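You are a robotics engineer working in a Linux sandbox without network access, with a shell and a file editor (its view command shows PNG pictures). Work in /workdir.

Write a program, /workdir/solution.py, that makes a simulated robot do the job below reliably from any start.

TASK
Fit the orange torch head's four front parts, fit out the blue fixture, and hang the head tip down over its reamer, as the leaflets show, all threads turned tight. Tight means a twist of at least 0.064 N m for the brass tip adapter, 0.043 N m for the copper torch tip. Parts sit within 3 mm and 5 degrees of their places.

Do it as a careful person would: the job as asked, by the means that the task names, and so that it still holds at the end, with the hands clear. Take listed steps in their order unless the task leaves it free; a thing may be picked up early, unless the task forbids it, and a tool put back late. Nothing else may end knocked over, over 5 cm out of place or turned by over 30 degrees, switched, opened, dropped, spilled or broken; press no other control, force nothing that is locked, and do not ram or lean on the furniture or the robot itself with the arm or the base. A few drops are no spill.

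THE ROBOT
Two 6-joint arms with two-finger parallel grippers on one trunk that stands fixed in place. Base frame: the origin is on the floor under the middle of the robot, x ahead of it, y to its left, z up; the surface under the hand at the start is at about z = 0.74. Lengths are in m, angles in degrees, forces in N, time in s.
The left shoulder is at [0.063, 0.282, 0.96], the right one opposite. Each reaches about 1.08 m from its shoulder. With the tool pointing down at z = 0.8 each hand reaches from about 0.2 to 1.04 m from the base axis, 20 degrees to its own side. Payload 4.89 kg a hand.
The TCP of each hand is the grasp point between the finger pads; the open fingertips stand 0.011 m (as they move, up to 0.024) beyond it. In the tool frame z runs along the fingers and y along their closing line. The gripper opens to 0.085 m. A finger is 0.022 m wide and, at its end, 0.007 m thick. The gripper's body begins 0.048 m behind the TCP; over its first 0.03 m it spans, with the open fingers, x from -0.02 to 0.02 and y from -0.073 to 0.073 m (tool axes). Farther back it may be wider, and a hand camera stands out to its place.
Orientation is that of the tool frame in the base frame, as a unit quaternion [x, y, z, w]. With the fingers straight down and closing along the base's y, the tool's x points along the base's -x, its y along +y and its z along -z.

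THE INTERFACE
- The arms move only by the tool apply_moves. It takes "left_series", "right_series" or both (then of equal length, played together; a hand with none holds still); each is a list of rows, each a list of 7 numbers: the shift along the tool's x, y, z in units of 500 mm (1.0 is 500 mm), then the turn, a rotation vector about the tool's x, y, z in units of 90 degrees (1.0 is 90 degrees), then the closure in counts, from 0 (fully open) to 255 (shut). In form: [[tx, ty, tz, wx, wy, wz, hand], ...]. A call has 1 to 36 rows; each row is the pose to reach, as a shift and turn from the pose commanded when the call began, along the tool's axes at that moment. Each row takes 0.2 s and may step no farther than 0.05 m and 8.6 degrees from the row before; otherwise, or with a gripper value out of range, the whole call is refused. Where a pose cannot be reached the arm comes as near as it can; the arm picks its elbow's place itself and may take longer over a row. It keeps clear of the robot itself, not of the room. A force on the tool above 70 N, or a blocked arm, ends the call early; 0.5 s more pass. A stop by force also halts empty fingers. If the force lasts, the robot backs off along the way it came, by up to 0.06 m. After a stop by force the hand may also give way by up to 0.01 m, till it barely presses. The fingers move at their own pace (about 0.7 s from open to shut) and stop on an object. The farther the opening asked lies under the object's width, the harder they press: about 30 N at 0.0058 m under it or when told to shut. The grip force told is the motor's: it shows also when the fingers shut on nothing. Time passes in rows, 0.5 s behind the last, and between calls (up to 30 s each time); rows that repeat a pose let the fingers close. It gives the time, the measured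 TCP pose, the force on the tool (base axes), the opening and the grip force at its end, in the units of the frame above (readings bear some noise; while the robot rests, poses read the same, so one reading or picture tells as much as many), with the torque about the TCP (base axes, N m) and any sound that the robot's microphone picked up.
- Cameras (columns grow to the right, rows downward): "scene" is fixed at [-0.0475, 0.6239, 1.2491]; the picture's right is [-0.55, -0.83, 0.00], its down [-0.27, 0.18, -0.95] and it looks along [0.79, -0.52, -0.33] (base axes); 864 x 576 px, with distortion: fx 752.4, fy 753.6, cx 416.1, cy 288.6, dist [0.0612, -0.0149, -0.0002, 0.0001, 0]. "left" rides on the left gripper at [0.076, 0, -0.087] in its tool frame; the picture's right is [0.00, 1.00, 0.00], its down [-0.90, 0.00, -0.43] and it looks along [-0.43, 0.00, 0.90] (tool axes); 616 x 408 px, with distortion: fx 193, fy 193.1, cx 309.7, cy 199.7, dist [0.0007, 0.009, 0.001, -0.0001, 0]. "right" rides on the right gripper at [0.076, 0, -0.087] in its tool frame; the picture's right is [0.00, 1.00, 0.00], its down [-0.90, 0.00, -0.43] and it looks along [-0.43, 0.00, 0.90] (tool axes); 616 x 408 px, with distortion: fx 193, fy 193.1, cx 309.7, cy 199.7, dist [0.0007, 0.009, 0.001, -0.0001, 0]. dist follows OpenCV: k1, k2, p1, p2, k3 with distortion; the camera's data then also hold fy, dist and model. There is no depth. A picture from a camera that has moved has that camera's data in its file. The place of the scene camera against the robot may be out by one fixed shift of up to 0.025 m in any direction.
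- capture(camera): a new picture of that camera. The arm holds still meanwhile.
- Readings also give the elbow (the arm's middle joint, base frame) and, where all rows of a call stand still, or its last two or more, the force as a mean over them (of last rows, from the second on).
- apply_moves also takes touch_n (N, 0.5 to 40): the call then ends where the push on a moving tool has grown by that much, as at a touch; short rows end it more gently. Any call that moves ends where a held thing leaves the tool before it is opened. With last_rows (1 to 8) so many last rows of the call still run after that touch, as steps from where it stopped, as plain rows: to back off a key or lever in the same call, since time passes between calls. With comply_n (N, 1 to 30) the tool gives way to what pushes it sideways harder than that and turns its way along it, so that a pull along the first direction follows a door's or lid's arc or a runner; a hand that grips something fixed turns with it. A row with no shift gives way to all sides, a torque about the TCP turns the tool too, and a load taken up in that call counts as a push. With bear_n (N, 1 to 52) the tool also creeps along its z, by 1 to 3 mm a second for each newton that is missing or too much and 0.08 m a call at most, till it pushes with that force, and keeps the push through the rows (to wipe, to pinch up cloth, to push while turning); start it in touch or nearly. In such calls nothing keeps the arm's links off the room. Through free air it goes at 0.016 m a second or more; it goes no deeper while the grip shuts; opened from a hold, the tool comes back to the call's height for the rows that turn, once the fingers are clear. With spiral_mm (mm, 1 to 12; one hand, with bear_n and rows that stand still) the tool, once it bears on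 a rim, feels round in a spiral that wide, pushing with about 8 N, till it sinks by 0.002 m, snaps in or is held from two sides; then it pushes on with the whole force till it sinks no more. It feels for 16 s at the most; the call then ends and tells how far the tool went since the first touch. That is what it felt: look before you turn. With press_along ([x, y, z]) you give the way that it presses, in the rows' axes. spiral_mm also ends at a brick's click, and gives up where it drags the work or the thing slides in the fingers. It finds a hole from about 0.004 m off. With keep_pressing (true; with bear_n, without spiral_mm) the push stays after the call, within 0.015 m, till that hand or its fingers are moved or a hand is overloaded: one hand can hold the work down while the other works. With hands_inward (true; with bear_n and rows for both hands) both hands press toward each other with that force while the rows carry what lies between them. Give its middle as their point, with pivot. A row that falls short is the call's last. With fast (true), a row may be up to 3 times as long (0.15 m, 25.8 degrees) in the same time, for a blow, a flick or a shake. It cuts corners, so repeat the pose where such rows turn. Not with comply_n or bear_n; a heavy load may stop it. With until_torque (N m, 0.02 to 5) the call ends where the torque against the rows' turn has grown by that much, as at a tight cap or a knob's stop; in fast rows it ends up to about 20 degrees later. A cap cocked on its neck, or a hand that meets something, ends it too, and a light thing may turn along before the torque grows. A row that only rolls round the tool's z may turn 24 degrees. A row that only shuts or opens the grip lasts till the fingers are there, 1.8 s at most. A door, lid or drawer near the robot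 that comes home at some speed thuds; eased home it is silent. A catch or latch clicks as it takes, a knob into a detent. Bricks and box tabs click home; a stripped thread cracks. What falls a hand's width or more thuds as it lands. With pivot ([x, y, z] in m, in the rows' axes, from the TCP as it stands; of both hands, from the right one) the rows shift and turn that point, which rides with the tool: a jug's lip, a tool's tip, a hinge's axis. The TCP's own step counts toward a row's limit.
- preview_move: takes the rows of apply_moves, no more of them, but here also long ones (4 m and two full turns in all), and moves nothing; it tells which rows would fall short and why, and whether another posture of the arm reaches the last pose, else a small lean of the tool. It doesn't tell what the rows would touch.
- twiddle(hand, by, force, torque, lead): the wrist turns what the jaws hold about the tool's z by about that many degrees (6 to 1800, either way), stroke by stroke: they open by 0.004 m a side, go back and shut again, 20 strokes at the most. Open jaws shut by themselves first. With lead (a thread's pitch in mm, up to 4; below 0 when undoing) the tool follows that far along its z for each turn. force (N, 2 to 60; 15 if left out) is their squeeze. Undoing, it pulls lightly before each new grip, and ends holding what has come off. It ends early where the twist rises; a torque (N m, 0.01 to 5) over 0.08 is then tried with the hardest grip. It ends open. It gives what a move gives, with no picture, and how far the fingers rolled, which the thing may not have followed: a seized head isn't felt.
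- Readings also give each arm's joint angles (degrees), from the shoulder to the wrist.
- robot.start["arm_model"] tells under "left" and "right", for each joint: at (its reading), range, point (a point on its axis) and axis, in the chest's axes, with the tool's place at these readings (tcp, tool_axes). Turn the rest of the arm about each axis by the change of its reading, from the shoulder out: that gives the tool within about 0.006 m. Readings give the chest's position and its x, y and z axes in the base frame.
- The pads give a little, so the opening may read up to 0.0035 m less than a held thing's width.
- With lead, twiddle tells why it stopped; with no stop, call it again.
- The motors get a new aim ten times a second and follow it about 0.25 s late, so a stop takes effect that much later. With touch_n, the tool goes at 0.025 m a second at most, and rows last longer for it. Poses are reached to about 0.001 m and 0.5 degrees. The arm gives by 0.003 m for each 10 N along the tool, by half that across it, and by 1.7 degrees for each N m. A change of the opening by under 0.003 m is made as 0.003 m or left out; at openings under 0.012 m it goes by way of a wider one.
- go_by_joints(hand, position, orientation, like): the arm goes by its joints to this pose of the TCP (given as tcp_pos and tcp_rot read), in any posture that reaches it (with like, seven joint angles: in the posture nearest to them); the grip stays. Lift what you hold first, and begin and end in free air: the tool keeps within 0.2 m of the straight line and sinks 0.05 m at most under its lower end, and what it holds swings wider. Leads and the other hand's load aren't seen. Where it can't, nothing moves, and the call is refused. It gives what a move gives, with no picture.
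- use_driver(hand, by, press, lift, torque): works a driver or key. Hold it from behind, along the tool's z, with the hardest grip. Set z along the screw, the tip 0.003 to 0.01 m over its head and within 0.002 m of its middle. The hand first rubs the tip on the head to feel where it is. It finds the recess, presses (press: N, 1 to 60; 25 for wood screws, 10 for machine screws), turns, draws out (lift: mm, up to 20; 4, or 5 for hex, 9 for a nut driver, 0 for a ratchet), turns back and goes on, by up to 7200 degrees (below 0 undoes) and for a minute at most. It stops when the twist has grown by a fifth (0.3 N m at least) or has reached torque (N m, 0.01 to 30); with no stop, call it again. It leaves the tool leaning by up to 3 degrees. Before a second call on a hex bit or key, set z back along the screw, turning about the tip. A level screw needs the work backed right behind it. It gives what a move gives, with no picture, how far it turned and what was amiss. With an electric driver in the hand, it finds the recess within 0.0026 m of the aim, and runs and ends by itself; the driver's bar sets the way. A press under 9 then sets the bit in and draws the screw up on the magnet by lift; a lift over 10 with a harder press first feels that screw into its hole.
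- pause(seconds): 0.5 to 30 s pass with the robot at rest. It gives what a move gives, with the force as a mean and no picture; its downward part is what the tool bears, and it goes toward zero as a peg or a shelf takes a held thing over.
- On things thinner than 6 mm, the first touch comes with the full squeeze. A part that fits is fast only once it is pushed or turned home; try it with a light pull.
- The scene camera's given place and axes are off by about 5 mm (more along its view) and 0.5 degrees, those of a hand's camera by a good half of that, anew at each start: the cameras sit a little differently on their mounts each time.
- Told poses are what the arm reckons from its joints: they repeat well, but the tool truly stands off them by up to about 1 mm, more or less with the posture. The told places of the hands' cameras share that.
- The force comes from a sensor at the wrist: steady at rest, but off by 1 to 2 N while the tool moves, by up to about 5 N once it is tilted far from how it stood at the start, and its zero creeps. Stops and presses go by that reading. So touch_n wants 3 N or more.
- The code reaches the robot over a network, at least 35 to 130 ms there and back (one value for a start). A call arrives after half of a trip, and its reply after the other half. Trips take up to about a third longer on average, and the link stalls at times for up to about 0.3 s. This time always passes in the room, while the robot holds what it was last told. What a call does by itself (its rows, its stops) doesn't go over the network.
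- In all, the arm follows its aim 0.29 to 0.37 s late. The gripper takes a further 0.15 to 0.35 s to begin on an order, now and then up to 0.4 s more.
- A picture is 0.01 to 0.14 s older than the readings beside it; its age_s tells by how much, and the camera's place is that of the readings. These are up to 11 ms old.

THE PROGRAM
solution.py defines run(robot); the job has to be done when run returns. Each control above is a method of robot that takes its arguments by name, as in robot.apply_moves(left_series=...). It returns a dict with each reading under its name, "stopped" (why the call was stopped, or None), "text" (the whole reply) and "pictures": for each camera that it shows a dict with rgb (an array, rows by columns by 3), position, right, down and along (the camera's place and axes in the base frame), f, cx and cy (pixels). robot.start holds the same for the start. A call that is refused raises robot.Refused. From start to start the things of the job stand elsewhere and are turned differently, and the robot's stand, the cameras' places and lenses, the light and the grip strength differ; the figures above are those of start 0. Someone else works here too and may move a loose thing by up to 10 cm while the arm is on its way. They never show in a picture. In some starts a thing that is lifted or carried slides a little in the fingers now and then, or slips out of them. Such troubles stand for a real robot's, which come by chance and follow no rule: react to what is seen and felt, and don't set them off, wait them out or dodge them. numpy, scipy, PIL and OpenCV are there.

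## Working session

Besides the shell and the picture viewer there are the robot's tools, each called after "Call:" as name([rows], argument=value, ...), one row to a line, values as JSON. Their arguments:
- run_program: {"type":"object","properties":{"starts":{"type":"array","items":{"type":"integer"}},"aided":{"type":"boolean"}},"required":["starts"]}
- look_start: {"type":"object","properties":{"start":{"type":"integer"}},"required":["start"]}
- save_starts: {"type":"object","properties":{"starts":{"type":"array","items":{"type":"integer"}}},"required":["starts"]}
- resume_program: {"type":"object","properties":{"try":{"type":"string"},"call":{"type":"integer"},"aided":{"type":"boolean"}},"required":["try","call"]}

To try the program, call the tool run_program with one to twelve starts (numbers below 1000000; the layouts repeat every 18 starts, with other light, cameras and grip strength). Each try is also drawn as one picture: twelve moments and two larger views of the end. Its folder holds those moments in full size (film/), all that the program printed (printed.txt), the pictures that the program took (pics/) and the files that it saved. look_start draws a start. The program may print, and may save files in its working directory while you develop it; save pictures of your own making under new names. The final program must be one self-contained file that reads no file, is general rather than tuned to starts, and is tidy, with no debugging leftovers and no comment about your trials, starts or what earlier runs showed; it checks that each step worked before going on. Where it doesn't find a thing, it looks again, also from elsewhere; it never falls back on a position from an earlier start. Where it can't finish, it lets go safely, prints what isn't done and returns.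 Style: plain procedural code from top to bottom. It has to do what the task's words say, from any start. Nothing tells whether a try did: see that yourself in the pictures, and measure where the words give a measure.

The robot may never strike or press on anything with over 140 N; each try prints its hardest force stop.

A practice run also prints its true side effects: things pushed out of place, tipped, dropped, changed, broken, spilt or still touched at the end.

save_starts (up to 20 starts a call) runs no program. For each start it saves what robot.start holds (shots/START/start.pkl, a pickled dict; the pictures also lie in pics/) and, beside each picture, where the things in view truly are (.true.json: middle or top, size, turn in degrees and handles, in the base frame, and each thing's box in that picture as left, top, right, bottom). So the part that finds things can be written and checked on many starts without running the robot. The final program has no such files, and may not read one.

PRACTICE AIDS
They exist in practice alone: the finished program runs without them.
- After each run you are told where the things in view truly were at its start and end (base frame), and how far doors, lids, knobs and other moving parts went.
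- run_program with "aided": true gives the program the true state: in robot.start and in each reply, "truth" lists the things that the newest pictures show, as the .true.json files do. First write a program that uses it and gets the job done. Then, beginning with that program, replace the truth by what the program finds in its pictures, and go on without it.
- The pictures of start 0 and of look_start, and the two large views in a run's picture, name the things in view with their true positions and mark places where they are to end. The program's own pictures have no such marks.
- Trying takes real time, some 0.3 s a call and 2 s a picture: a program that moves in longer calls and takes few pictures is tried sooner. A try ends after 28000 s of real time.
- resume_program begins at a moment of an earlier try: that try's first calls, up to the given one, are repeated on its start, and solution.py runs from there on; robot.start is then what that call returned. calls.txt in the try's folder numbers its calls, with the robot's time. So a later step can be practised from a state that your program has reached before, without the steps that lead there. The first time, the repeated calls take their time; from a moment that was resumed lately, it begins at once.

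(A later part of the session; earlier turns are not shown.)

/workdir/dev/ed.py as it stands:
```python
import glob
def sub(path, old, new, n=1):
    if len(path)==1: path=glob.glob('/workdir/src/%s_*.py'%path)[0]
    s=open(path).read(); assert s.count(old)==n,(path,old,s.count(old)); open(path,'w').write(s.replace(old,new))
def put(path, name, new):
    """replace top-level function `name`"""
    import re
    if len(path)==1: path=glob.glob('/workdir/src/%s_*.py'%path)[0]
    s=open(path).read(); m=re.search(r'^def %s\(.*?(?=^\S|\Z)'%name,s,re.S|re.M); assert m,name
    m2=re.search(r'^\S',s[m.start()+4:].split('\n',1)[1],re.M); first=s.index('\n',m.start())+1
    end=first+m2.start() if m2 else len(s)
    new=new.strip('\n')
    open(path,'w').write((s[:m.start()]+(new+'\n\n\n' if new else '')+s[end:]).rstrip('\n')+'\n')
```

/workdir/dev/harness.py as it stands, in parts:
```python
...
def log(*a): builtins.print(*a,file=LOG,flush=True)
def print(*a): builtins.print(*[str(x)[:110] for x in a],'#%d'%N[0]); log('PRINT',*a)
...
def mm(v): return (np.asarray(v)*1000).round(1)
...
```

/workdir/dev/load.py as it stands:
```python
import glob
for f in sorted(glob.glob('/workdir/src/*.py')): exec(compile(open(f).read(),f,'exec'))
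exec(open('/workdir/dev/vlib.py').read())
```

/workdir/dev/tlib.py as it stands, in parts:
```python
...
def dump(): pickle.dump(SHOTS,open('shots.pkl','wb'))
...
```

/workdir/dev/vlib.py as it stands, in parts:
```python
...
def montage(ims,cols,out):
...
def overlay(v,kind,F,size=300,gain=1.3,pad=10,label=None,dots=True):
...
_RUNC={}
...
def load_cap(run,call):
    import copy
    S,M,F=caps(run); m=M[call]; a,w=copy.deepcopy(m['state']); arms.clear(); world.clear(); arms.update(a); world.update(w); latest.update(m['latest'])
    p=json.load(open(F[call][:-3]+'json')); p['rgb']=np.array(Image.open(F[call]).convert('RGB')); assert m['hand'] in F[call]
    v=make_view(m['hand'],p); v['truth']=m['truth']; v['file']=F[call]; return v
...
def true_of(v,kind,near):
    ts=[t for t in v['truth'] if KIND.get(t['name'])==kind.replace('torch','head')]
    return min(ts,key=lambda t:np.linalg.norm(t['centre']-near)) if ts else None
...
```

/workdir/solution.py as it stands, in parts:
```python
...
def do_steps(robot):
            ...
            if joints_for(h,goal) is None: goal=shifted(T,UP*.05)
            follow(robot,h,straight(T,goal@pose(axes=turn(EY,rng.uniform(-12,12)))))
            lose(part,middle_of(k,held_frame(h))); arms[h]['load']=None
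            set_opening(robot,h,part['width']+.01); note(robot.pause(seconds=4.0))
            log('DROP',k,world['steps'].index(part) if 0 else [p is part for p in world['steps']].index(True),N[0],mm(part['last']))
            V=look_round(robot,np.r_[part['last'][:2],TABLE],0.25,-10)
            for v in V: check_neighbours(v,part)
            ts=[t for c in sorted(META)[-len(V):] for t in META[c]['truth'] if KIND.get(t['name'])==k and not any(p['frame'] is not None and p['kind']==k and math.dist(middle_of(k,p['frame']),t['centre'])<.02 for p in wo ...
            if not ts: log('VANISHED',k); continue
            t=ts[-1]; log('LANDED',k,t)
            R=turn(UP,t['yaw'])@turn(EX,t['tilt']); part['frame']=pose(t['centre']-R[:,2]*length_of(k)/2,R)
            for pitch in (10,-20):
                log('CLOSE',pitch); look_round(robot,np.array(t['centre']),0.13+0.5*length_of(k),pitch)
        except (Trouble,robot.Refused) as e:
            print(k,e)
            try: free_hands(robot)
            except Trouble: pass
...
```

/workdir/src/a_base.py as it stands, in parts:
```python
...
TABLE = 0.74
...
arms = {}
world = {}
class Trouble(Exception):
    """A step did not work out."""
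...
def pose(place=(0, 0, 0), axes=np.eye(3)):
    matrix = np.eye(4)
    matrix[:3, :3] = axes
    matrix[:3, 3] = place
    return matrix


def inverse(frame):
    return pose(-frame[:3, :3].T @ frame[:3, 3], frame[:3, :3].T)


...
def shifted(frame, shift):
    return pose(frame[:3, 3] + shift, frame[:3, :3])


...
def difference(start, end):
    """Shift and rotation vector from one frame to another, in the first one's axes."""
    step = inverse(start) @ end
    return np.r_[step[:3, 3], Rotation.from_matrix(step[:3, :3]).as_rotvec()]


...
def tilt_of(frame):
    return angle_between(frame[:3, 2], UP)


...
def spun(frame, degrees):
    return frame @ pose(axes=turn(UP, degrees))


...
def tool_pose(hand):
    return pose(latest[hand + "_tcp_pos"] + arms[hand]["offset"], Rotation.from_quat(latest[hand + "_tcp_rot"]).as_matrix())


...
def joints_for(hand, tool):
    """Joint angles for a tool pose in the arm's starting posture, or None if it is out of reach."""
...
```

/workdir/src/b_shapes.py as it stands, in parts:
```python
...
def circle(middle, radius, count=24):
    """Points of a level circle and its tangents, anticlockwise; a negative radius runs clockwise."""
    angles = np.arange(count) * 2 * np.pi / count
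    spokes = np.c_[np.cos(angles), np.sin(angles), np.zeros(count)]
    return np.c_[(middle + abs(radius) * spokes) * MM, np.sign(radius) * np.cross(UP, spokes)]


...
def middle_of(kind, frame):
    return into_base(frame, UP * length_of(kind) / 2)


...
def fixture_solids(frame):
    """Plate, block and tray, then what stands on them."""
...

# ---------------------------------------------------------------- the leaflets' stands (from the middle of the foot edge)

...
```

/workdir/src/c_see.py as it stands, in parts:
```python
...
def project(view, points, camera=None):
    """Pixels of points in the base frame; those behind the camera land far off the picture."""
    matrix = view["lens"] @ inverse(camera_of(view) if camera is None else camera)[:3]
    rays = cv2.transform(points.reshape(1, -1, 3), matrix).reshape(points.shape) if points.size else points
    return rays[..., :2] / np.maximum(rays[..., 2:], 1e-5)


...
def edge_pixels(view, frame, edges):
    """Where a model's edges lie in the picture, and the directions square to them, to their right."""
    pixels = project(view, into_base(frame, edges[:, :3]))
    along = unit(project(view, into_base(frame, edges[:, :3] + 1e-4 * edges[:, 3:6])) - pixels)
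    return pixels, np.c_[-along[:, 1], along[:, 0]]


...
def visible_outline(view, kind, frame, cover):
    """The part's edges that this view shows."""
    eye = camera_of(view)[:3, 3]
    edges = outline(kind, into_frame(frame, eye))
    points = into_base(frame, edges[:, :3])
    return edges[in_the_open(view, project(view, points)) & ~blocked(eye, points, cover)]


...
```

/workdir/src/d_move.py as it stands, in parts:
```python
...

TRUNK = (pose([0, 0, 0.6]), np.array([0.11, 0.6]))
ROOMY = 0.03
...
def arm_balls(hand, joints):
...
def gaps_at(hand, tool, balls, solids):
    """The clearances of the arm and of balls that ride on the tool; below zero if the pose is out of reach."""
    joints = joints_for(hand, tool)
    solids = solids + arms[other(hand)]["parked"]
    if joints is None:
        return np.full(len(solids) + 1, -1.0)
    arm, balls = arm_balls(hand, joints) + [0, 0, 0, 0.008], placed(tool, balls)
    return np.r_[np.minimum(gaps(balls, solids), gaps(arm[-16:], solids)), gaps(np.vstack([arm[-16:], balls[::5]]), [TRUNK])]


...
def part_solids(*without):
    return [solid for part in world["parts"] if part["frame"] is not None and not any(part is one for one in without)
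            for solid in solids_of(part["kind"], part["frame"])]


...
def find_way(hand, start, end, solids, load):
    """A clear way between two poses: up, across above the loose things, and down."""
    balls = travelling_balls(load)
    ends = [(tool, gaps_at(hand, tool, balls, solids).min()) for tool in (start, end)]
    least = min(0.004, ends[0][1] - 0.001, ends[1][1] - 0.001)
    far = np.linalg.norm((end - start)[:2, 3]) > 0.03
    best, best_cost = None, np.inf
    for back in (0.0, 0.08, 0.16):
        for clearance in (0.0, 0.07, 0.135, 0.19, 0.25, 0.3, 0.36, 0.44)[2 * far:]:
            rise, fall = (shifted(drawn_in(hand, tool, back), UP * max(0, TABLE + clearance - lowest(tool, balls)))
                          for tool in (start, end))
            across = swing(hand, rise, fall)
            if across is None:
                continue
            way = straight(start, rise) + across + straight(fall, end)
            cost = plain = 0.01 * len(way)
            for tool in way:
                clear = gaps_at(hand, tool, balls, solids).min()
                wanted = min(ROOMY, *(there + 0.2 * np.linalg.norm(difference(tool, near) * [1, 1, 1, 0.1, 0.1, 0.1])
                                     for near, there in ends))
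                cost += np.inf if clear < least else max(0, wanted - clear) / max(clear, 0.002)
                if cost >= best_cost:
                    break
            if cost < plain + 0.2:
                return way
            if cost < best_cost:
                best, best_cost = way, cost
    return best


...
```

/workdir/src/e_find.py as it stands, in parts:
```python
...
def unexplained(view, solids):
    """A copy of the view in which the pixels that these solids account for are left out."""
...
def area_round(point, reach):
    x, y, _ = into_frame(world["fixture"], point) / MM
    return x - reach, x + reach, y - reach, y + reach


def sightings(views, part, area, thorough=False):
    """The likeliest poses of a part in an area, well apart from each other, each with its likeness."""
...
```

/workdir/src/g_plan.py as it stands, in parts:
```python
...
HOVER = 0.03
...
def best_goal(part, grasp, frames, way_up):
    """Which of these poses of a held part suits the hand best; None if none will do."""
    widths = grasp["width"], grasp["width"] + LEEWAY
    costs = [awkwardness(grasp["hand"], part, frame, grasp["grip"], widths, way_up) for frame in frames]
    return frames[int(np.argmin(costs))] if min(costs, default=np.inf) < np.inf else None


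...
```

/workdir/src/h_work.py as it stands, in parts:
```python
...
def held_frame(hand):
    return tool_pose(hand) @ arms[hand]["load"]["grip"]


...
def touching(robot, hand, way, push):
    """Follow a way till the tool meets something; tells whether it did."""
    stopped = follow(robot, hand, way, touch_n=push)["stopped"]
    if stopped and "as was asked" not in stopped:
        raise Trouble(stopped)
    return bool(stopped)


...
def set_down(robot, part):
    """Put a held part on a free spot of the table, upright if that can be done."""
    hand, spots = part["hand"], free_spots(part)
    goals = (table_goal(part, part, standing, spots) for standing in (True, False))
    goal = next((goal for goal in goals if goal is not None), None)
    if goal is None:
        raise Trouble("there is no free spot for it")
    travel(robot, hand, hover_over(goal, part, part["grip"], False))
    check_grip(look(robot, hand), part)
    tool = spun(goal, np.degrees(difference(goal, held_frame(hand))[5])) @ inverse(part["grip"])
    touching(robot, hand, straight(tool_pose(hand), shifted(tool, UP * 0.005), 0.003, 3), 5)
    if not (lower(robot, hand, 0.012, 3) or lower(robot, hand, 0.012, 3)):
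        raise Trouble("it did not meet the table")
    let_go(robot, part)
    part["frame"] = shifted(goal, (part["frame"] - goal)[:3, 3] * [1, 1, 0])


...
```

View /workdir/v/a.png

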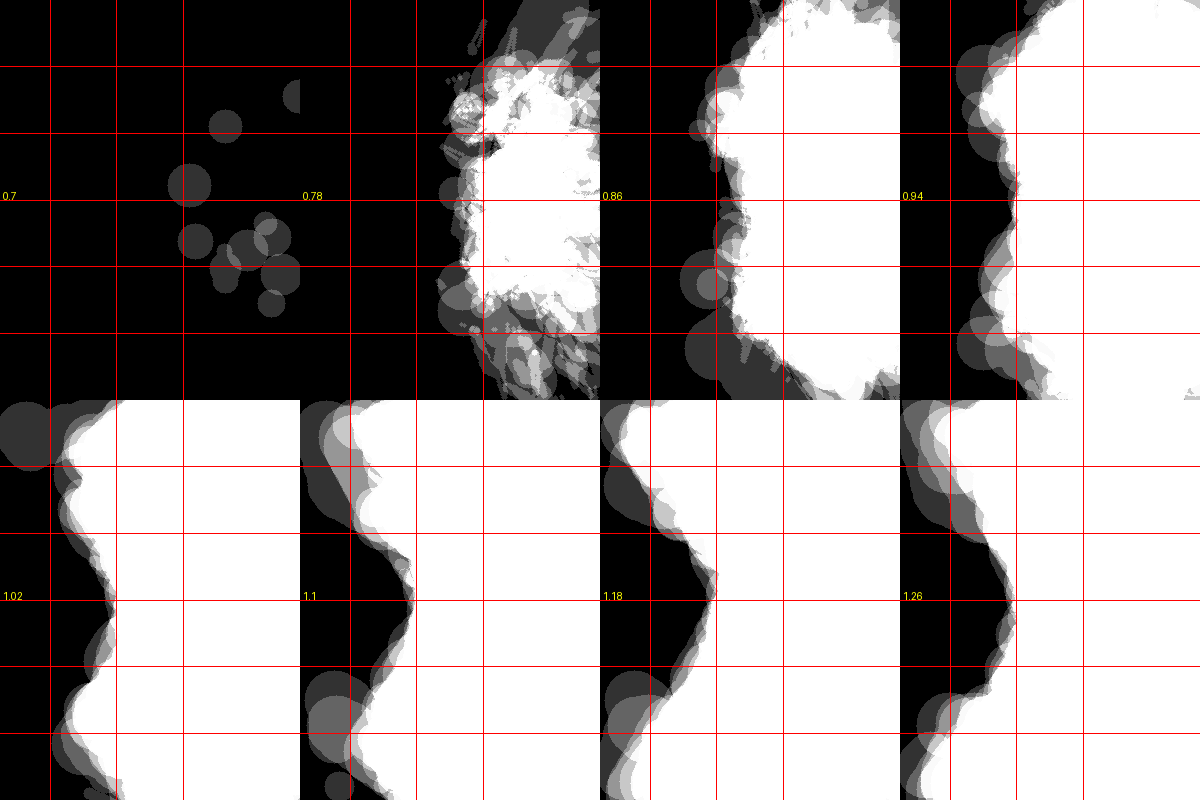

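```bash
cd /workdir && grep -h -B1 "robot's body" runs/01[5-9]*/log.txt | cut -c1-330 | head -40; grep -c "robot's body" runs/01[5-9]*/log.txt | grep -v ':0'
```

```text
  grasp head seat left cost 2.6 room 0.02 [46.8  0.  67.6] lean 38.0 side 0.0
   #63 t153  l n23 [0.4411, 0.0201, 0.8111] F[-0.6, 1.1, -2.2] w72.5 g0 left hand out of reach, approached as far as the arm can: row 1 (row 1: the arm would meet the robot's body; short by 0.035 m and 0.0 degrees)
--
   #198 t471  l n6 [0.722, 0.2369, 0.8026] F[-0.7, 0.1, -1.4] w10.7 g25 
   #199 t478  l n31 [0.4288, 0.0127, 0.8174] F[-0.1, 2.3, -4.5] w10.7 g25 left hand out of reach, approached as far as the arm can: row 31 (row 31: the arm would meet the robot's body; short by 0.022 m and 0.0 degrees)
--
  inhand tip [ 9.8  0.  32.4] lean 60.0 side -0.0 -> [10.3  0.3 33. ] lean 60.0 side -0.0 shares 0.58 0.74 [450.9   5.  806.5] tilt 0.1 az 158 ERR [-0.1  1.   0.5] true tilt 4
   #201 t479 {'touch_n': 5} l n16 [0.4289, 0.0127, 0.8173] F[0.1, 2.1, -4.5] w10.7 g25 left hand out of reach, approached as far as the arm can: row 2 (row 2: the arm would meet the robot's body; short by 0.005 m and 0.0 degrees)
   #202 t481 {'touch_n': 3} l n16 [0.4291, 0.0126, 0.8163] F[0.2, 2.0, -4.1] w10.7 g24 left hand out of reach, approached as far as the arm can: row 5 (row 5: the arm would meet the robot's body; short by 0.004 m and 0.0 degrees)
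--
   #228 t543  r n5 [0.4949, 0.0245, 0.803] F[0.8, -1.9, -1.5] w10.7 g24 
   #229 t548  r n20 [0.4284, -0.0026, 0.8169] F[-2.2, 3.5, 1.1] w10.7 g25 right hand out of reach, approached as far as the arm can: row 20 (row 20: the arm would meet the robot's body; short by 0.022 m and 0.0 degrees)
--
  inhand tip [ 9.4 -0.  32.5] lean 60.2 side 0.0 -> [ 9.2  0.  32.6] lean 60.2 side 0.0 shares 0.84 0.87 [450.2   5.8 807.1] tilt 0.3 az 35 ERR [1.2 0.8 0.1] true tilt 1
   #231 t549 {'touch_n': 5} r n16 [0.4284, -0.0027, 0.8168] F[-1.8, 3.4, 1.3] w10.7 g25 right hand out of reach, approached as far as the arm can: row 1 (row 1: the arm would meet the robot's body; short by 0.003 m and 0.0 degrees)
   #232 t551 {'touch_n': 3} r n16 [0.4284, -0.0027, 0.8168] F[-2.2, 3.0, 1.2] w10.7 g25 right hand out of reach, approached as far as the arm can: row 5 (row 5: the arm would meet the robot's body; short by 0.004 m and 0.0 degrees)
--
CLOSE 10
   #460 t845  l n36 [0.2694, -0.0582, 0.5792] F[0.1, 0.1, 0.3] w13.7 g0 left hand out of reach, approached as far as the arm can: row 36 (row 36: the arm would meet the robot's body; short by 0.034 m and 0.0 degrees) | hardest press of base, trunk or arm so far: 173 N | stops so far: 1
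--
CLOSE 10
   #336 t523  r n36 [0.3526, -0.2045, 0.6271] F[-0.9, 0.4, 0.5] w13.7 g0 right hand out of reach, approached as far as the arm can: row 29 (row 29: the arm would meet the robot's body; short by 0.005 m and 0.0 degrees)
--
  grasp reamer stand left cost 14.8 room 0.012 [-15.2   0.   20.2] lean -75.0 side 0.0
   #288 t462  l n36 [0.15, 0.6202, 0.4736] F[-0.1, 0.0, -0.9] w36.7 g0 left hand out of reach, approached as far as the arm can: row 2 (row 2: the arm would meet the robot's body; short by 0.029 m and 0.0 degrees) | the left forearm leant on something, up to 97 N | hardest press of base, trunk or arm so far: 144 N | stops so far
--
  grasp rest seat left cost 0.3 room 0.02 [  0.    0.  110.7] lean -0.0 side 0.0
   #289 t465  l n36 [0.15, 0.6202, 0.4736] F[-0.2, -0.1, -0.8] w72.9 g0 left hand out of reach, approached as far as the arm can: row 1 (row 1: the arm would meet the robot's body; short by 0.039 m and 0.0 degrees) | hardest press of base, trunk or arm so far: 144 N | stops so far: 1
--
  grasp spray cup seat right cost 0.5 room 0.02 [-0.   0.  34.8] lean 0.0 side -0.0
   #290 t466  l n36 [0.15, 0.6202, 0.4736] F[-0.2, 0.0, -0.8] w72.9 g0 left hand out of reach, approached as far as the arm can: row 1 (row 1: the arm would meet the robot's body; short by 0.039 m and 0.0 degrees) | hardest press of base, trunk or arm so far: 144 N | stops so far: 1
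--
  grasp flask seat right cost 1.4 room 0.02 [ 0.  -0.  68.4] lean 0.0 side -0.0
   #291 t469  l n36 [0.15, 0.6202, 0.4736] F[-0.1, -0.1, -0.8] w72.9 g0 left hand out of reach, approached as far as the arm can: row 1 (row 1: the arm would meet the robot's body; short by 0.039 m and 0.0 degrees) | hardest press of base, trunk or arm so far: 144 N | stops so far: 1
--
  grasp spatter cup seat right cost 0.8 room 0.02 [ 0.   0.  34.6] lean -0.0 side 0.0
   #292 t470  l n36 [0.15, 0.6202, 0.4736] F[-0.1, -0.3, -0.7] w72.9 g0 left hand out of reach, approached as far as the arm can: row 1 (row 1: the arm would meet the robot's body; short by 0.039 m and 0.0 degrees) | hardest press of base, trunk or arm so far: 144 N | stops so far: 1
--
  grasp reserve seat left cost 0.5 room 0.02 [ 0.   0.  51.9] lean -0.0 side 0.0
   #293 t472  l n36 [0.15, 0.6202, 0.4736] F[-0.3, -0.2, -0.8] w46.8 g0 left hand out of reach, approached as far as the arm can: row 1 (row 1: the arm would meet the robot's body; short by 0.037 m and 0.0 degrees) | hardest press of base, trunk or arm so far: 144 N | stops so far: 1
runs/018_start1/log.txt:1
runs/018_start15/log.txt:6
runs/019_start0/log.txt:1
runs/019_start10/log.txt:1
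runs/019_start12/log.txt:9
runs/019_start16/log.txt:1
runs/019_start9/log.txt:1
```

```bash
cd /workdir && grep -B12 -A4 "#63 t153" runs/018_start1/log.txt | cut -c1-230; cat > /tmp/pv3.py <<'E'
exec(open('/workdir/dev/load.py').read())
for run,c in (('018_start1',64),('018_start15',200),('018_start15',230)):
    v=load_cap(run,c); h=v['hand']; T=tool_pose(h); j=joints_for(h,T); print(j); print(mm(arm_balls(h,j)))
    break
for run,c in (('018_start15',200),):
    v=load_cap(run,c); h=v['hand']; T=tool_pose(h); j=joints_for(h,T); print(j); print(mm(arm_balls(h,j)[-16:]))
print(arms['left']['points'],arms['left']['range'],arms['left']['tool_length'])
E
python3 /tmp/pv3.py
```

```text
PRINT head: the hand cannot get to its seat
   #55 t134 pause{'seconds': 1.0} l n0 [0.6124, 0.3054, 0.808] F[-1.4, -0.7, -5.0] w54.9 g35 
   #56 t136  l n5 [0.612, 0.3056, 0.8396] F[-1.9, -1.2, -5.5] w54.9 g37 
   #57 t143  l n30 [0.4931, 0.0022, 0.8331] F[-0.4, 0.1, -7.2] w54.9 g37 
   #58 capture left
  inhand head [57.   0.2 26.8] lean 71.4 side -0.1 -> [59.8  1.  20.3] lean 82.3 side -0.2 shares 0.31 0.63 [510.8  -3.2 865.2] tilt 10.8 az -19 ERR [-0.2  0.8  0.2] true tilt 11
   #59 t146 {'touch_n': 5} l n9 [0.4884, 0.0035, 0.8077] F[-0.5, 0.8, -8.2] w54.9 g37 
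   #60 t148 {'touch_n': 3} l n15 [0.4888, 0.0034, 0.8029] F[0.1, 0.3, -6.4] w54.9 g37 stopped in row 9 (left hand): TOUCH
   #61 t150  l n1 [0.4888, 0.0035, 0.8031] F[0.0, 0.6, -1.5] w64.4 g0 
   #62 t151  l n7 [0.441, 0.0199, 0.8102] F[-0.4, 0.5, -2.2] w64.4 g0 left hand out of reach, approached as far as the arm can: row 5 (row 5: joint 4 at its end (1 is at the shoulder); short by 0.008 m and 0.0 degrees)
MARK head 62 real 239
  grasp head seat left cost 2.6 room 0.02 [46.8  0.  67.6] lean 38.0 side 0.0
   #63 t153  l n23 [0.4411, 0.0201, 0.8111] F[-0.6, 1.1, -2.2] w72.5 g0 left hand out of reach, approached as far as the arm can: row 1 (row 1: the arm would meet the robot's body; short by 0.035 m and 0.0 degrees)
   #64 capture left
  pregrasp head like 0.37 moved [0.1 0.2 0.5] [500.6   0.6 837.5] tilt 0.1 az -110 ERR [-1.4  1.6  0.5] true tilt 0
   #65 t156  l n10 [0.4999, 0.005, 0.8233] F[-0.8, -0.8, -0.2] w72.5 g0 
   #66 t157 {'touch_n': 6} l n1 [0.4997, 0.0051, 0.8221] F[-1.3, -0.5, -0.3] w72.5 g0 
NoneTraceback (most recent call last):
  File "/tmp/pv3.py", line 3, in <module>
    v=load_cap(run,c); h=v['hand']; T=tool_pose(h); j=joints_for(h,T); print(j); print(mm(arm_balls(h,j)))
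                                                                                          ~~~~~~~~~^^^^^
  File "/workdir/src/d_move.py", line 49, in arm_balls
    frames = link_frames(hand, joints)
  File "/workdir/src/a_base.py", line 148, in link_frames
    turns = Rotation.from_rotvec(arm["axes"] * np.radians(joints - arm["at"])[:, None]).as_matrix()
                                                          ~~~~~~~^~~~~~~~~~~
TypeError: unsupported operand type(s) for -: 'NoneType' and 'float'
```

View /workdir/runs/019_start16/film.png

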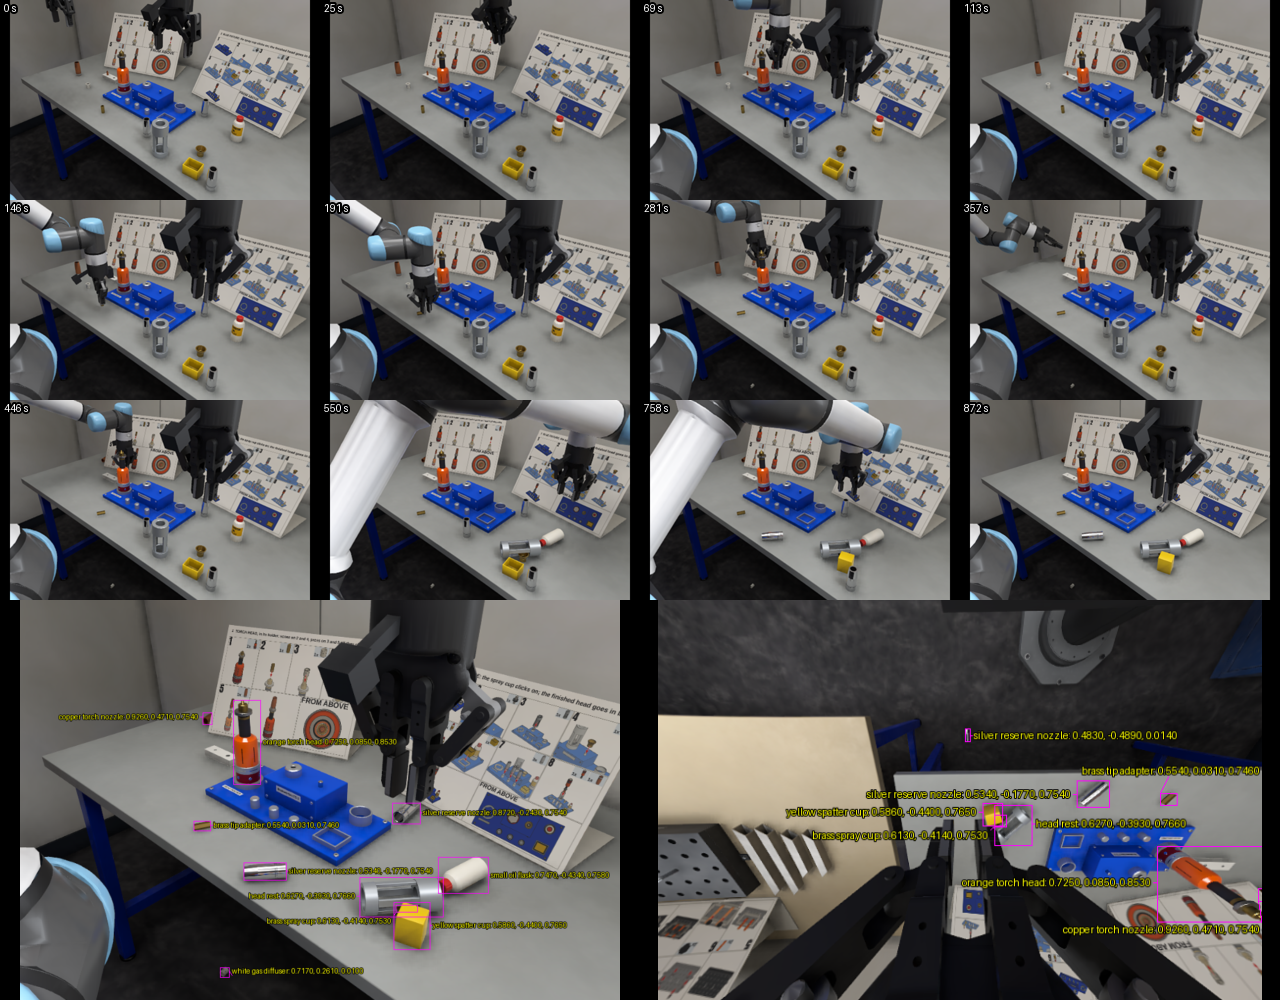

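```bash
cd /workdir && cat > /tmp/e1.py <<'E'
exec(open('/workdir/dev/ed.py').read())
sub('d','TRUNK = (pose([0, 0, 0.6]), np.array([0.11, 0.6]))','TRUNK = [(pose([0, 0, 0.425]), np.array([0.18, 0.19, 0.425])), (pose([0, 0, 0.6]), np.array([0.12, 0.6]))]')
sub('d','balls[::5]]), [TRUNK])]','balls[::5]]), TRUNK)]')
sub('d','np.full(len(solids) + 1, -1.0)','np.full(len(solids + TRUNK), -1.0)')
sub('d','ends = [(tool, gaps_at(hand, tool, balls, solids).min()) for tool in (start, end)]','ends = [(tool, max(-0.02, gaps_at(hand, tool, balls, solids).min())) for tool in (start, end)]')
sub('h','''    tool = spun(goal, np.degrees(difference(goal, held_frame(hand))[5])) @ inverse(part["grip"])
    touching(''','''    goal = spun(goal, np.degrees(difference(goal, held_frame(hand))[5]))
    if best_goal(part, part, [goal], HOVER) is None:
        raise Trouble("it sits askew in the fingers")
    tool = goal @ inverse(part["grip"])
    touching(''')
E
python3 /tmp/e1.py; cat > dev/drops.py <<'E'
exec(open('/workdir/dev/load.py').read())
import ast,re
def drops(pattern='019_*'):
    out=[]
    for d in sorted(glob.glob('/workdir/runs/'+pattern),key=lambda d:int(d.split('start')[1])):
        run=os.path.basename(d); cur=None; key=None
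        for l in open(d+'/log.txt'):
            if l.startswith('DROP'):
                m=re.match(r'DROP ([a-z ]+) (\d+) (\d+)',l); cur={'run':run,'kind':m[1],'index':int(m[2]),'far':[],10:[],-20:[],'truth':None}; out.append(cur); key='far'
            elif l.startswith('LANDED'): cur['truth']=ast.literal_eval(l[l.index('{'):]); key=None
            elif l.startswith('CLOSE'): key=int(l.split()[1]) or None
            elif l.startswith(('  grasp','PRINT','VANISHED')): key=None
            elif 'capture' in l and key is not None: cur[key].append(int(l.split()[0][1:]))
    return [d for d in out if d['truth'] and d['truth']['centre'][2]>.7]
def load_drop(d,*keys):
    if d['run'] not in _RUNC: _RUNC.clear()
    V=[load_cap(d['run'],c) for k in keys for c in d[k]]
    p=world['steps'][d['index']]; p['frame']=None
    return V,p,(true_of(V[-1],d['kind'],np.array(d['truth']['centre'])) if V else None) or d['truth']
def err(k,F,t):
    az=np.degrees(np.arctan2(F[1,2],F[0,2]))
    return np.linalg.norm(middle_of(k,F)-t['centre'])*1000,tilt_of(F),az
E
cat > /tmp/d1.py <<'E'
exec(open('/workdir/dev/drops.py').read())
D=drops(); half=int(sys.argv[1]); kinds=sys.argv[2:]; R={}
for n,d in enumerate(D):
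    if (n>=len(D)//2)!=half or (kinds and d['kind'] not in kinds): continue
    k=d['kind']; V,p,t=load_drop(d,'far'); t0=time.time()
    spot=np.r_[p['last'][:2],TABLE]; off=math.dist(spot[:2],t['centre'][:2])*1000
    f=sightings(V,p,area_round(spot,140),True)
    s='%2d %-7s %-11s z%.0f tilt %3d off %3.0f | far %s |'%(n,d['run'][4:],k,t['centre'][2]*1000-740,t['tilt'],off,' '.join('%.2f/%.0f'%(sc,err(k,F,t)[0]) for F,sc in f[:3]))
    for key in (10,-20):
        V,p,t=load_drop(d,key)
        if not V: continue
        f=sightings(V,p,area_round(np.array(t['centre']),35),True)
        if f: s+=' %.2f e%.1f t%.0f az%.0f |'%(f[0][1],*err(k,f[0][0],t)); R[n,key]=f[0][0]
        else: s+=' none |'
    print(s,'%.0fs'%(time.time()-t0),flush=True)
pickle.dump(R,open('/tmp/R%d.pkl'%half,'wb'))
E
export OMP_NUM_THREADS=1; (python3 /tmp/d1.py 0 > /tmp/o0 2>&1 & python3 /tmp/d1.py 1 > /tmp/o1 2>&1; wait); cat /tmp/o0 /tmp/o1 | sort -k3,4 -s
```

```text
 9 start2  adapter     z16 tilt   0 off   0 | far 0.20/1 | 0.75 e1.0 t0 az12 | 0.23 e1.0 t0 az-177 | 1s
 0 start0  adapter     z32 tilt 180 off  60 | far 0.37/135 0.34/2 | none | 0.56 e2.2 t0 az43 | 1s
19 start7  adapter     z6 tilt  90 off  42 | far 0.29/18 | 0.56 e1.2 t90 az-9 | 0.62 e1.2 t90 az-9 | 3s
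 1 start0  diffuser    z10 tilt  90 off  49 | far 0.58/2 0.40/153 0.36/183 | 0.67 e1.5 t90 az-167 | 0.63 e1.5 t90 az-167 | 5s
10 start2  diffuser    z11 tilt   0 off  46 | far 0.80/1 0.31/81 0.21/137 | 0.78 e0.6 t0 az-95 | 0.78 e0.6 t0 az-118 | 2s
20 start7  diffuser    z11 tilt   0 off  38 | far 0.84/0 0.33/109 0.25/132 | 0.74 e0.3 t0 az-152 | 0.81 e0.3 t0 az-151 | 2s
29 start9  diffuser    z11 tilt   0 off  76 | far 0.71/0 0.24/55 0.23/55 | 0.75 e0.6 t0 az-154 | 0.86 e0.8 t0 az-104 | 2s
14 start2  flask       z18 tilt  91 off  62 | far 0.74/2 0.12/36 0.12/79 | 0.70 e2.2 t90 az-108 | 0.78 e1.8 t90 az-108 | 4s
34 start9  flask       z18 tilt  91 off  95 | far 0.65/2 0.05/37 | 0.69 e1.4 t90 az-15 | 0.72 e1.5 t90 az-15 | 4s
 5 start0  flask       z46 tilt   0 off  22 | far 0.87/2 | 0.73 e1.9 t0 az34 | 0.76 e1.7 t0 az179 | 2s
22 start7  nozzle      z14 tilt  90 off  62 | far 0.47/1 0.20/31 | 0.56 e1.2 t90 az-167 | 0.54 e1.6 t90 az-167 | 5s
31 start9  nozzle      z14 tilt  90 off  49 | far 0.53/2 0.23/24 | 0.55 e1.6 t90 az1 | 0.52 e2.1 t90 az1 | 5s
11 start2  nozzle      z36 tilt   0 off   8 | far 0.60/0 | 0.64 e0.3 t0 az29 | 0.68 e0.4 t0 az143 | 2s
 3 start0  reamer      z13 tilt 111 off  58 | far 0.34/7 0.22/163 0.20/160 | 0.31 e1.7 t110 az-136 | 0.39 e1.9 t110 az-135 | 8s
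23 start7  reamer      z13 tilt 111 off 111 | far 0.35/129 0.32/114 0.24/1 | 0.33 e1.1 t110 az-140 | 0.32 e1.1 t110 az-138 | 12s
 7 start0  reserve     z14 tilt  90 off  17 | far 0.46/5 0.22/88 0.12/34 | 0.37 e5.7 t90 az178 | 0.38 e5.2 t90 az-10 | 6s
 8 start0  reserve     z14 tilt  90 off  42 | far 0.35/6 0.19/25 0.16/36 | 0.40 e1.9 t90 az-177 | 0.31 e11.3 t90 az-179 | 5s
16 start2  reserve     z14 tilt  90 off  41 | far 0.50/102 0.48/6 0.46/118 | 0.38 e1.6 t90 az2 | 0.36 e5.2 t90 az-175 | 6s
17 start2  reserve     z14 tilt  90 off  30 | far 0.45/7 0.27/43 0.10/34 | 0.39 e1.3 t90 az-18 | 0.37 e5.8 t90 az-18 | 5s
18 start2  reserve     z14 tilt  90 off  53 | far 0.46/48 0.42/10 0.34/42 | 0.42 e1.2 t90 az173 | 0.44 e1.4 t90 az173 | 6s
26 start7  reserve     z14 tilt  90 off  46 | far 0.47/141 0.40/9 0.28/38 | 0.34 e9.3 t90 az174 | 0.33 e10.4 t90 az-9 | 6s
27 start7  reserve     z14 tilt  90 off  40 | far 0.36/4 0.33/152 0.31/168 | 0.44 e1.7 t90 az-8 | 0.41 e1.5 t90 az-8 | 8s
28 start7  reserve     z14 tilt  90 off  49 | far 0.64/80 0.43/151 0.42/100 | 0.40 e1.4 t90 az178 | 0.35 e1.8 t90 az-1 | 7s
35 start9  reserve     z14 tilt  90 off  63 | far 0.49/62 0.44/66 0.37/8 | 0.40 e1.4 t90 az-62 | 0.37 e6.9 t90 az-59 | 8s
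36 start9  reserve     z14 tilt  90 off  27 | far 0.37/8 0.34/54 0.33/138 | 0.48 e1.2 t90 az4 | 0.31 e6.8 t90 az-176 | 7s
12 start2  rest        z16 tilt  90 off 349 | far 0.22/521 0.19/467 0.16/481 | 0.05 e58.3 t0 az171 | 0.10 e54.7 t0 az-85 | 8s
24 start7  rest        z26 tilt  90 off 123 | far 0.48/45 0.43/69 0.33/2 | 0.48 e2.6 t90 az168 | 0.34 e1.4 t90 az165 | 14s
32 start9  rest        z26 tilt  90 off  67 | far 0.54/50 0.41/174 0.36/191 | 0.24 e37.7 t90 az90 | 0.23 e38.5 t90 az91 | 21s
 6 start0  spatter cup z20 tilt  90 off  31 | far 0.62/4 | 0.68 e1.8 t90 az137 | 0.52 e3.2 t0 az50 | 9s
15 start2  spatter cup z17 tilt   0 off  58 | far 0.80/1 | 0.79 e0.9 t0 az-134 | 0.84 e1.1 t0 az104 | 5s
 4 start0  spray cup   z13 tilt 180 off  59 | far 0.56/6 | 0.75 e1.4 t180 az130 | 0.57 e1.3 t180 az-128 | 3s
13 start2  spray cup   z13 tilt   0 off  95 | far 0.81/1 | 0.75 e0.9 t0 az69 | 0.79 e1.1 t0 az59 | 2s
25 start7  spray cup   z13 tilt   0 off   1 | far 0.90/1 | 0.64 e1.7 t0 az83 | 0.88 e1.8 t0 az136 | 1s
33 start9  spray cup   z14 tilt  77 off  63 | far 0.45/65 0.40/52 0.12/88 | 0.55 e1.4 t77 az127 | 0.52 e1.5 t77 az127 | 5s
 2 start0  tip         z5 tilt  90 off 113 | far 0.32/10 0.10/111 | 0.29 e1.4 t90 az157 | 0.22 e1.4 t90 az157 | 4s
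21 start7  tip         z5 tilt  90 off 128 | far 0.39/1 0.06/127 | 0.32 e1.3 t90 az174 | 0.32 e1.5 t90 az173 | 4s
30 start9  tip         z5 tilt  90 off  48 | far 0.18/13 0.09/46 | 0.24 e1.0 t90 az138 | 0.21 e0.7 t90 az137 | 4s
37 start10 adapter     z6 tilt  90 off  93 | far 0.53/1 | 0.56 e0.5 t90 az150 | 0.60 e0.1 t90 az-31 | 4s
48 start12 adapter     z6 tilt  90 off 144 | far 0.61/1 | 0.59 e0.5 t90 az164 | 0.41 e0.8 t90 az169 | 2s
51 start16 adapter     z6 tilt  90 off  24 | far 0.32/1 | 0.52 e1.0 t90 az154 | 0.54 e0.9 t90 az-25 | 3s
60 start17 adapter     z6 tilt  90 off  11 | far 0.52/1 | 0.52 e0.9 t90 az49 | 0.52 e0.8 t90 az49 | 3s
38 start10 diffuser    z10 tilt  90 off 306 | far 0.25/410 0.13/452 0.11/411 | 0.63 e0.5 t90 az-164 | 0.66 e0.7 t90 az-163 | 4s
49 start12 diffuser    z11 tilt 180 off  45 | far 0.65/0 0.33/108 0.26/225 | 0.77 e0.3 t0 az-102 | 0.77 e0.5 t0 az-84 | 2s
61 start17 diffuser    z26 tilt  89 off  44 | far 0.46/5 0.23/105 0.22/149 | 0.67 e0.9 t90 az-9 | 0.66 e1.2 t90 az172 | 3s
56 start16 flask       z18 tilt  91 off  45 | far 0.78/2 0.18/35 0.15/78 | 0.47 e2.1 t90 az160 | 0.76 e1.7 t90 az167 | 4s
67 start17 flask       z18 tilt  91 off  80 | far 0.68/2 0.28/76 0.12/30 | 0.74 e1.8 t90 az-156 | 0.73 e1.3 t90 az-156 | 5s
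43 start10 flask       z19 tilt  90 off  70 | far 0.69/1 0.12/30 0.04/215 | 0.63 e0.4 t90 az7 | 0.69 e0.7 t90 az7 | 4s
40 start10 nozzle      z14 tilt  90 off  51 | far 0.46/1 0.16/26 0.08/33 | 0.51 e0.7 t90 az175 | 0.49 e1.5 t90 az175 | 5s
53 start16 nozzle      z14 tilt  90 off 256 | far  | 0.52 e1.3 t90 az-167 | 0.50 e1.6 t90 az-167 | 4s
63 start17 nozzle      z14 tilt  90 off  55 | far 0.55/2 0.27/24 0.21/36 | 0.56 e1.3 t90 az13 | 0.54 e1.9 t90 az13 | 4s
41 start10 reamer      z13 tilt 110 off  50 | far 0.43/20 0.33/115 0.27/26 | 0.36 e1.0 t110 az52 | 0.34 e1.0 t110 az52 | 12s
54 start16 reamer      z13 tilt 111 off  87 | far 0.30/33 0.28/40 0.27/1 | 0.38 e1.1 t110 az-71 | 0.39 e1.2 t110 az-72 | 13s
64 start17 reamer      z13 tilt 111 off 194 | far 0.44/179 0.33/88 0.30/123 | 0.39 e1.4 t110 az-117 | 0.30 e1.7 t110 az-118 | 12s
45 start10 reserve     z14 tilt  90 off   2 | far 0.49/87 0.46/50 0.46/47 | 0.36 e3.9 t90 az173 | 0.33 e6.2 t90 az-9 | 8s
46 start10 reserve     z14 tilt  90 off  66 | far 0.59/72 0.47/98 0.38/4 | 0.38 e0.8 t90 az52 | 0.43 e0.8 t90 az52 | 7s
47 start10 reserve     z14 tilt  90 off  33 | far 0.53/45 0.46/188 0.45/42 | 0.38 e0.5 t90 az87 | 0.33 e2.6 t90 az-95 | 7s
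58 start16 reserve     z14 tilt  90 off  58 | far 0.48/149 0.47/51 0.46/118 | 0.40 e0.9 t90 az139 | 0.40 e1.1 t90 az138 | 10s
59 start16 reserve     z14 tilt  90 off  80 | far 0.58/100 0.53/81 0.51/126 | 0.52 e0.9 t90 az7 | 0.42 e1.0 t90 az7 | 7s
69 start17 reserve     z14 tilt  90 off  22 | far 0.45/121 0.43/29 0.42/8 | 0.46 e1.4 t90 az170 | 0.37 e1.4 t90 az-7 | 8s
70 start17 reserve     z14 tilt  90 off  40 | far 0.42/110 0.38/115 0.37/86 | 0.43 e1.5 t90 az103 | 0.39 e3.0 t90 az-80 | 8s
71 start17 reserve     z14 tilt  90 off 321 | far 0.45/296 0.31/267 0.27/179 | 0.39 e0.7 t90 az-128 | 0.29 e9.9 t90 az-129 | 6s
55 start16 rest        z26 tilt  90 off 125 | far 0.34/31 0.29/37 0.25/18 | 0.51 e1.1 t90 az-40 | 0.51 e1.4 t90 az-40 | 16s
65 start17 rest        z60 tilt   0 off   7 | far 0.68/2 0.20/133 0.14/94 | 0.54 e1.6 t0 az171 | 0.66 e1.6 t0 az-38 | 3s
44 start10 spatter cup z17 tilt   0 off   2 | far 0.88/1 | 0.79 e0.6 t0 az15 | 0.83 e0.9 t0 az20 | 5s
57 start16 spatter cup z25 tilt  90 off  47 | far 0.47/11 | 0.77 e0.7 t90 az17 | 0.51 e8.4 t0 az97 | 8s
68 start17 spatter cup z17 tilt   0 off   5 | far 0.88/1 | 0.78 e0.7 t0 az-116 | 0.84 e0.7 t0 az-57 | 5s
42 start10 spray cup   z14 tilt  77 off  78 | far 0.50/1 | 0.58 e0.6 t77 az162 | 0.55 e0.8 t77 az162 | 4s
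66 start17 spray cup   z13 tilt   0 off   1 | far 0.90/1 -0.02/91 | 0.71 e1.6 t0 az-61 | 0.82 e2.0 t0 az136 | 2s
62 start17 tip         z14 tilt   0 off   0 | far 0.53/1 0.02/47 | 0.56 e1.6 t0 az37 | 0.45 e1.3 t0 az114 | 2s
39 start10 tip         z5 tilt  90 off  56 | far 0.15/0 0.08/59 | 0.26 e0.5 t90 az166 | 0.23 e0.5 t90 az166 | 4s
50 start12 tip         z5 tilt  90 off  13 | far 0.22/14 0.02/43 | 0.26 e0.2 t90 az12 | 0.23 e0.6 t90 az-166 | 3s
52 start16 tip         z5 tilt  90 off  58 | far 0.26/1 0.09/67 | 0.26 e1.1 t90 az78 | 0.25 e1.0 t90 az77 | 3s
```

```bash
cd /workdir && cat > /tmp/d2.py <<'E'
exec(open('/workdir/dev/drops.py').read())
D=drops(); R={**pickle.load(open('/tmp/R0.pkl','rb')),**pickle.load(open('/tmp/R1.pkl','rb'))}
ims=[]
for n in map(int,sys.argv[1:]):
    d=D[n]; V,p,t=load_drop(d,10,-20)
    F=R.get((n,10),R.get((n,-20)))
    F=shifted(F,np.array(t['centre'])-middle_of(d['kind'],F)) if err(d['kind'],F,t)[0]>3 else F
    ims+=[overlay(v,d['kind'],F,size=220,label=str(n),dots=False) for v in V]+[Image.new('RGB',(220,220))]*(6-len(V))
montage(ims,6,'/workdir/v/a.png')
E
python3 /tmp/d2.py 7 16 26 45 69
```

```text
(1320, 1100)
```

View /workdir/v/a.png

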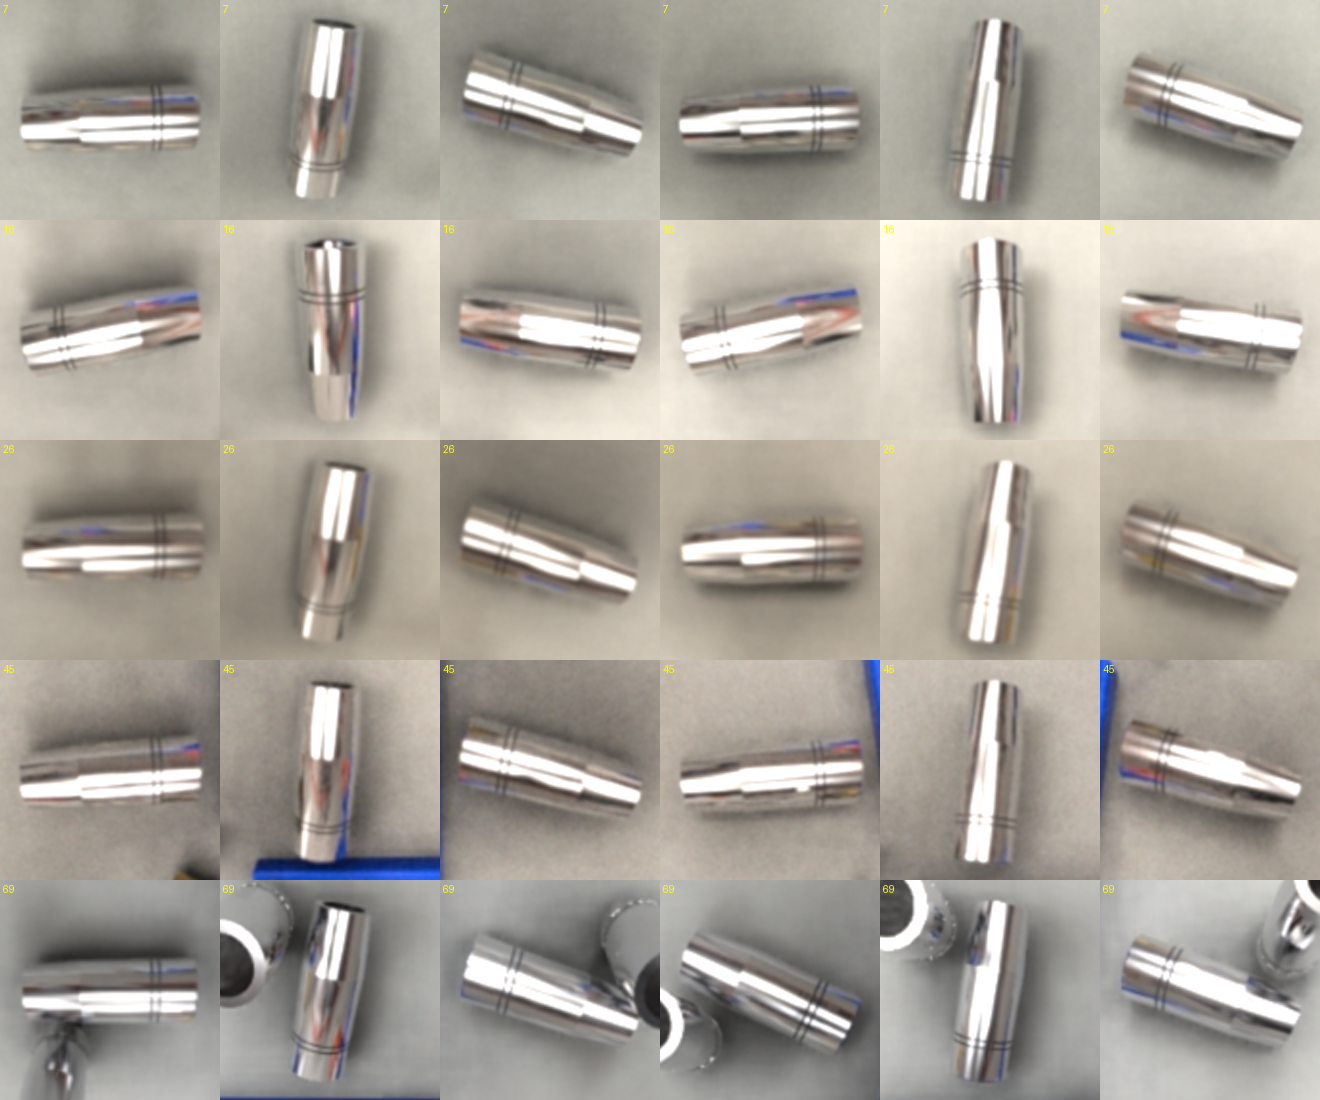

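```bash
cd /workdir && cat > /tmp/d3.py <<'E'
exec(open('/workdir/dev/drops.py').read())
D=drops(); ims=[]
for n in map(int,sys.argv[1:]):
    d=D[n]; k=d['kind']; V,p,t=load_drop(d,'far'); spot=np.r_[p['last'][:2],TABLE]
    f=sightings(V,p,area_round(spot,140),True)
    for v in V:
        c=project(v,spot[None])[0]; s=1.7; M=np.array([[s,0,220-s*c[0]],[0,s,170-s*c[1]]])
        u=unexplained(v,world['leaflets']+part_solids(p)+fixture_solids(world['fixture'])[3:])
        im=cv2.warpAffine(np.clip(v['smooth']*(0.8+.4*u['free'][...,None]),0,255).astype(np.uint8),M,(440,340),flags=cv2.INTER_CUBIC)
        for (F,sc),col in zip(f,[(0,255,0),(255,255,0),(255,0,255)]):
            for q in edge_pixels(v,F,visible_outline(v,k,F,()))[0]@M[:,:2].T+M[:,2]: cv2.circle(im,tuple(np.round(q).astype(int).tolist()),0,col,-1)
        ims.append(Image.fromarray(im))
montage(ims,3,'/workdir/v/a.png')
E
OMP_NUM_THREADS=1 python3 /tmp/d3.py 59 32 41
```

```text
(1320, 1020)
```

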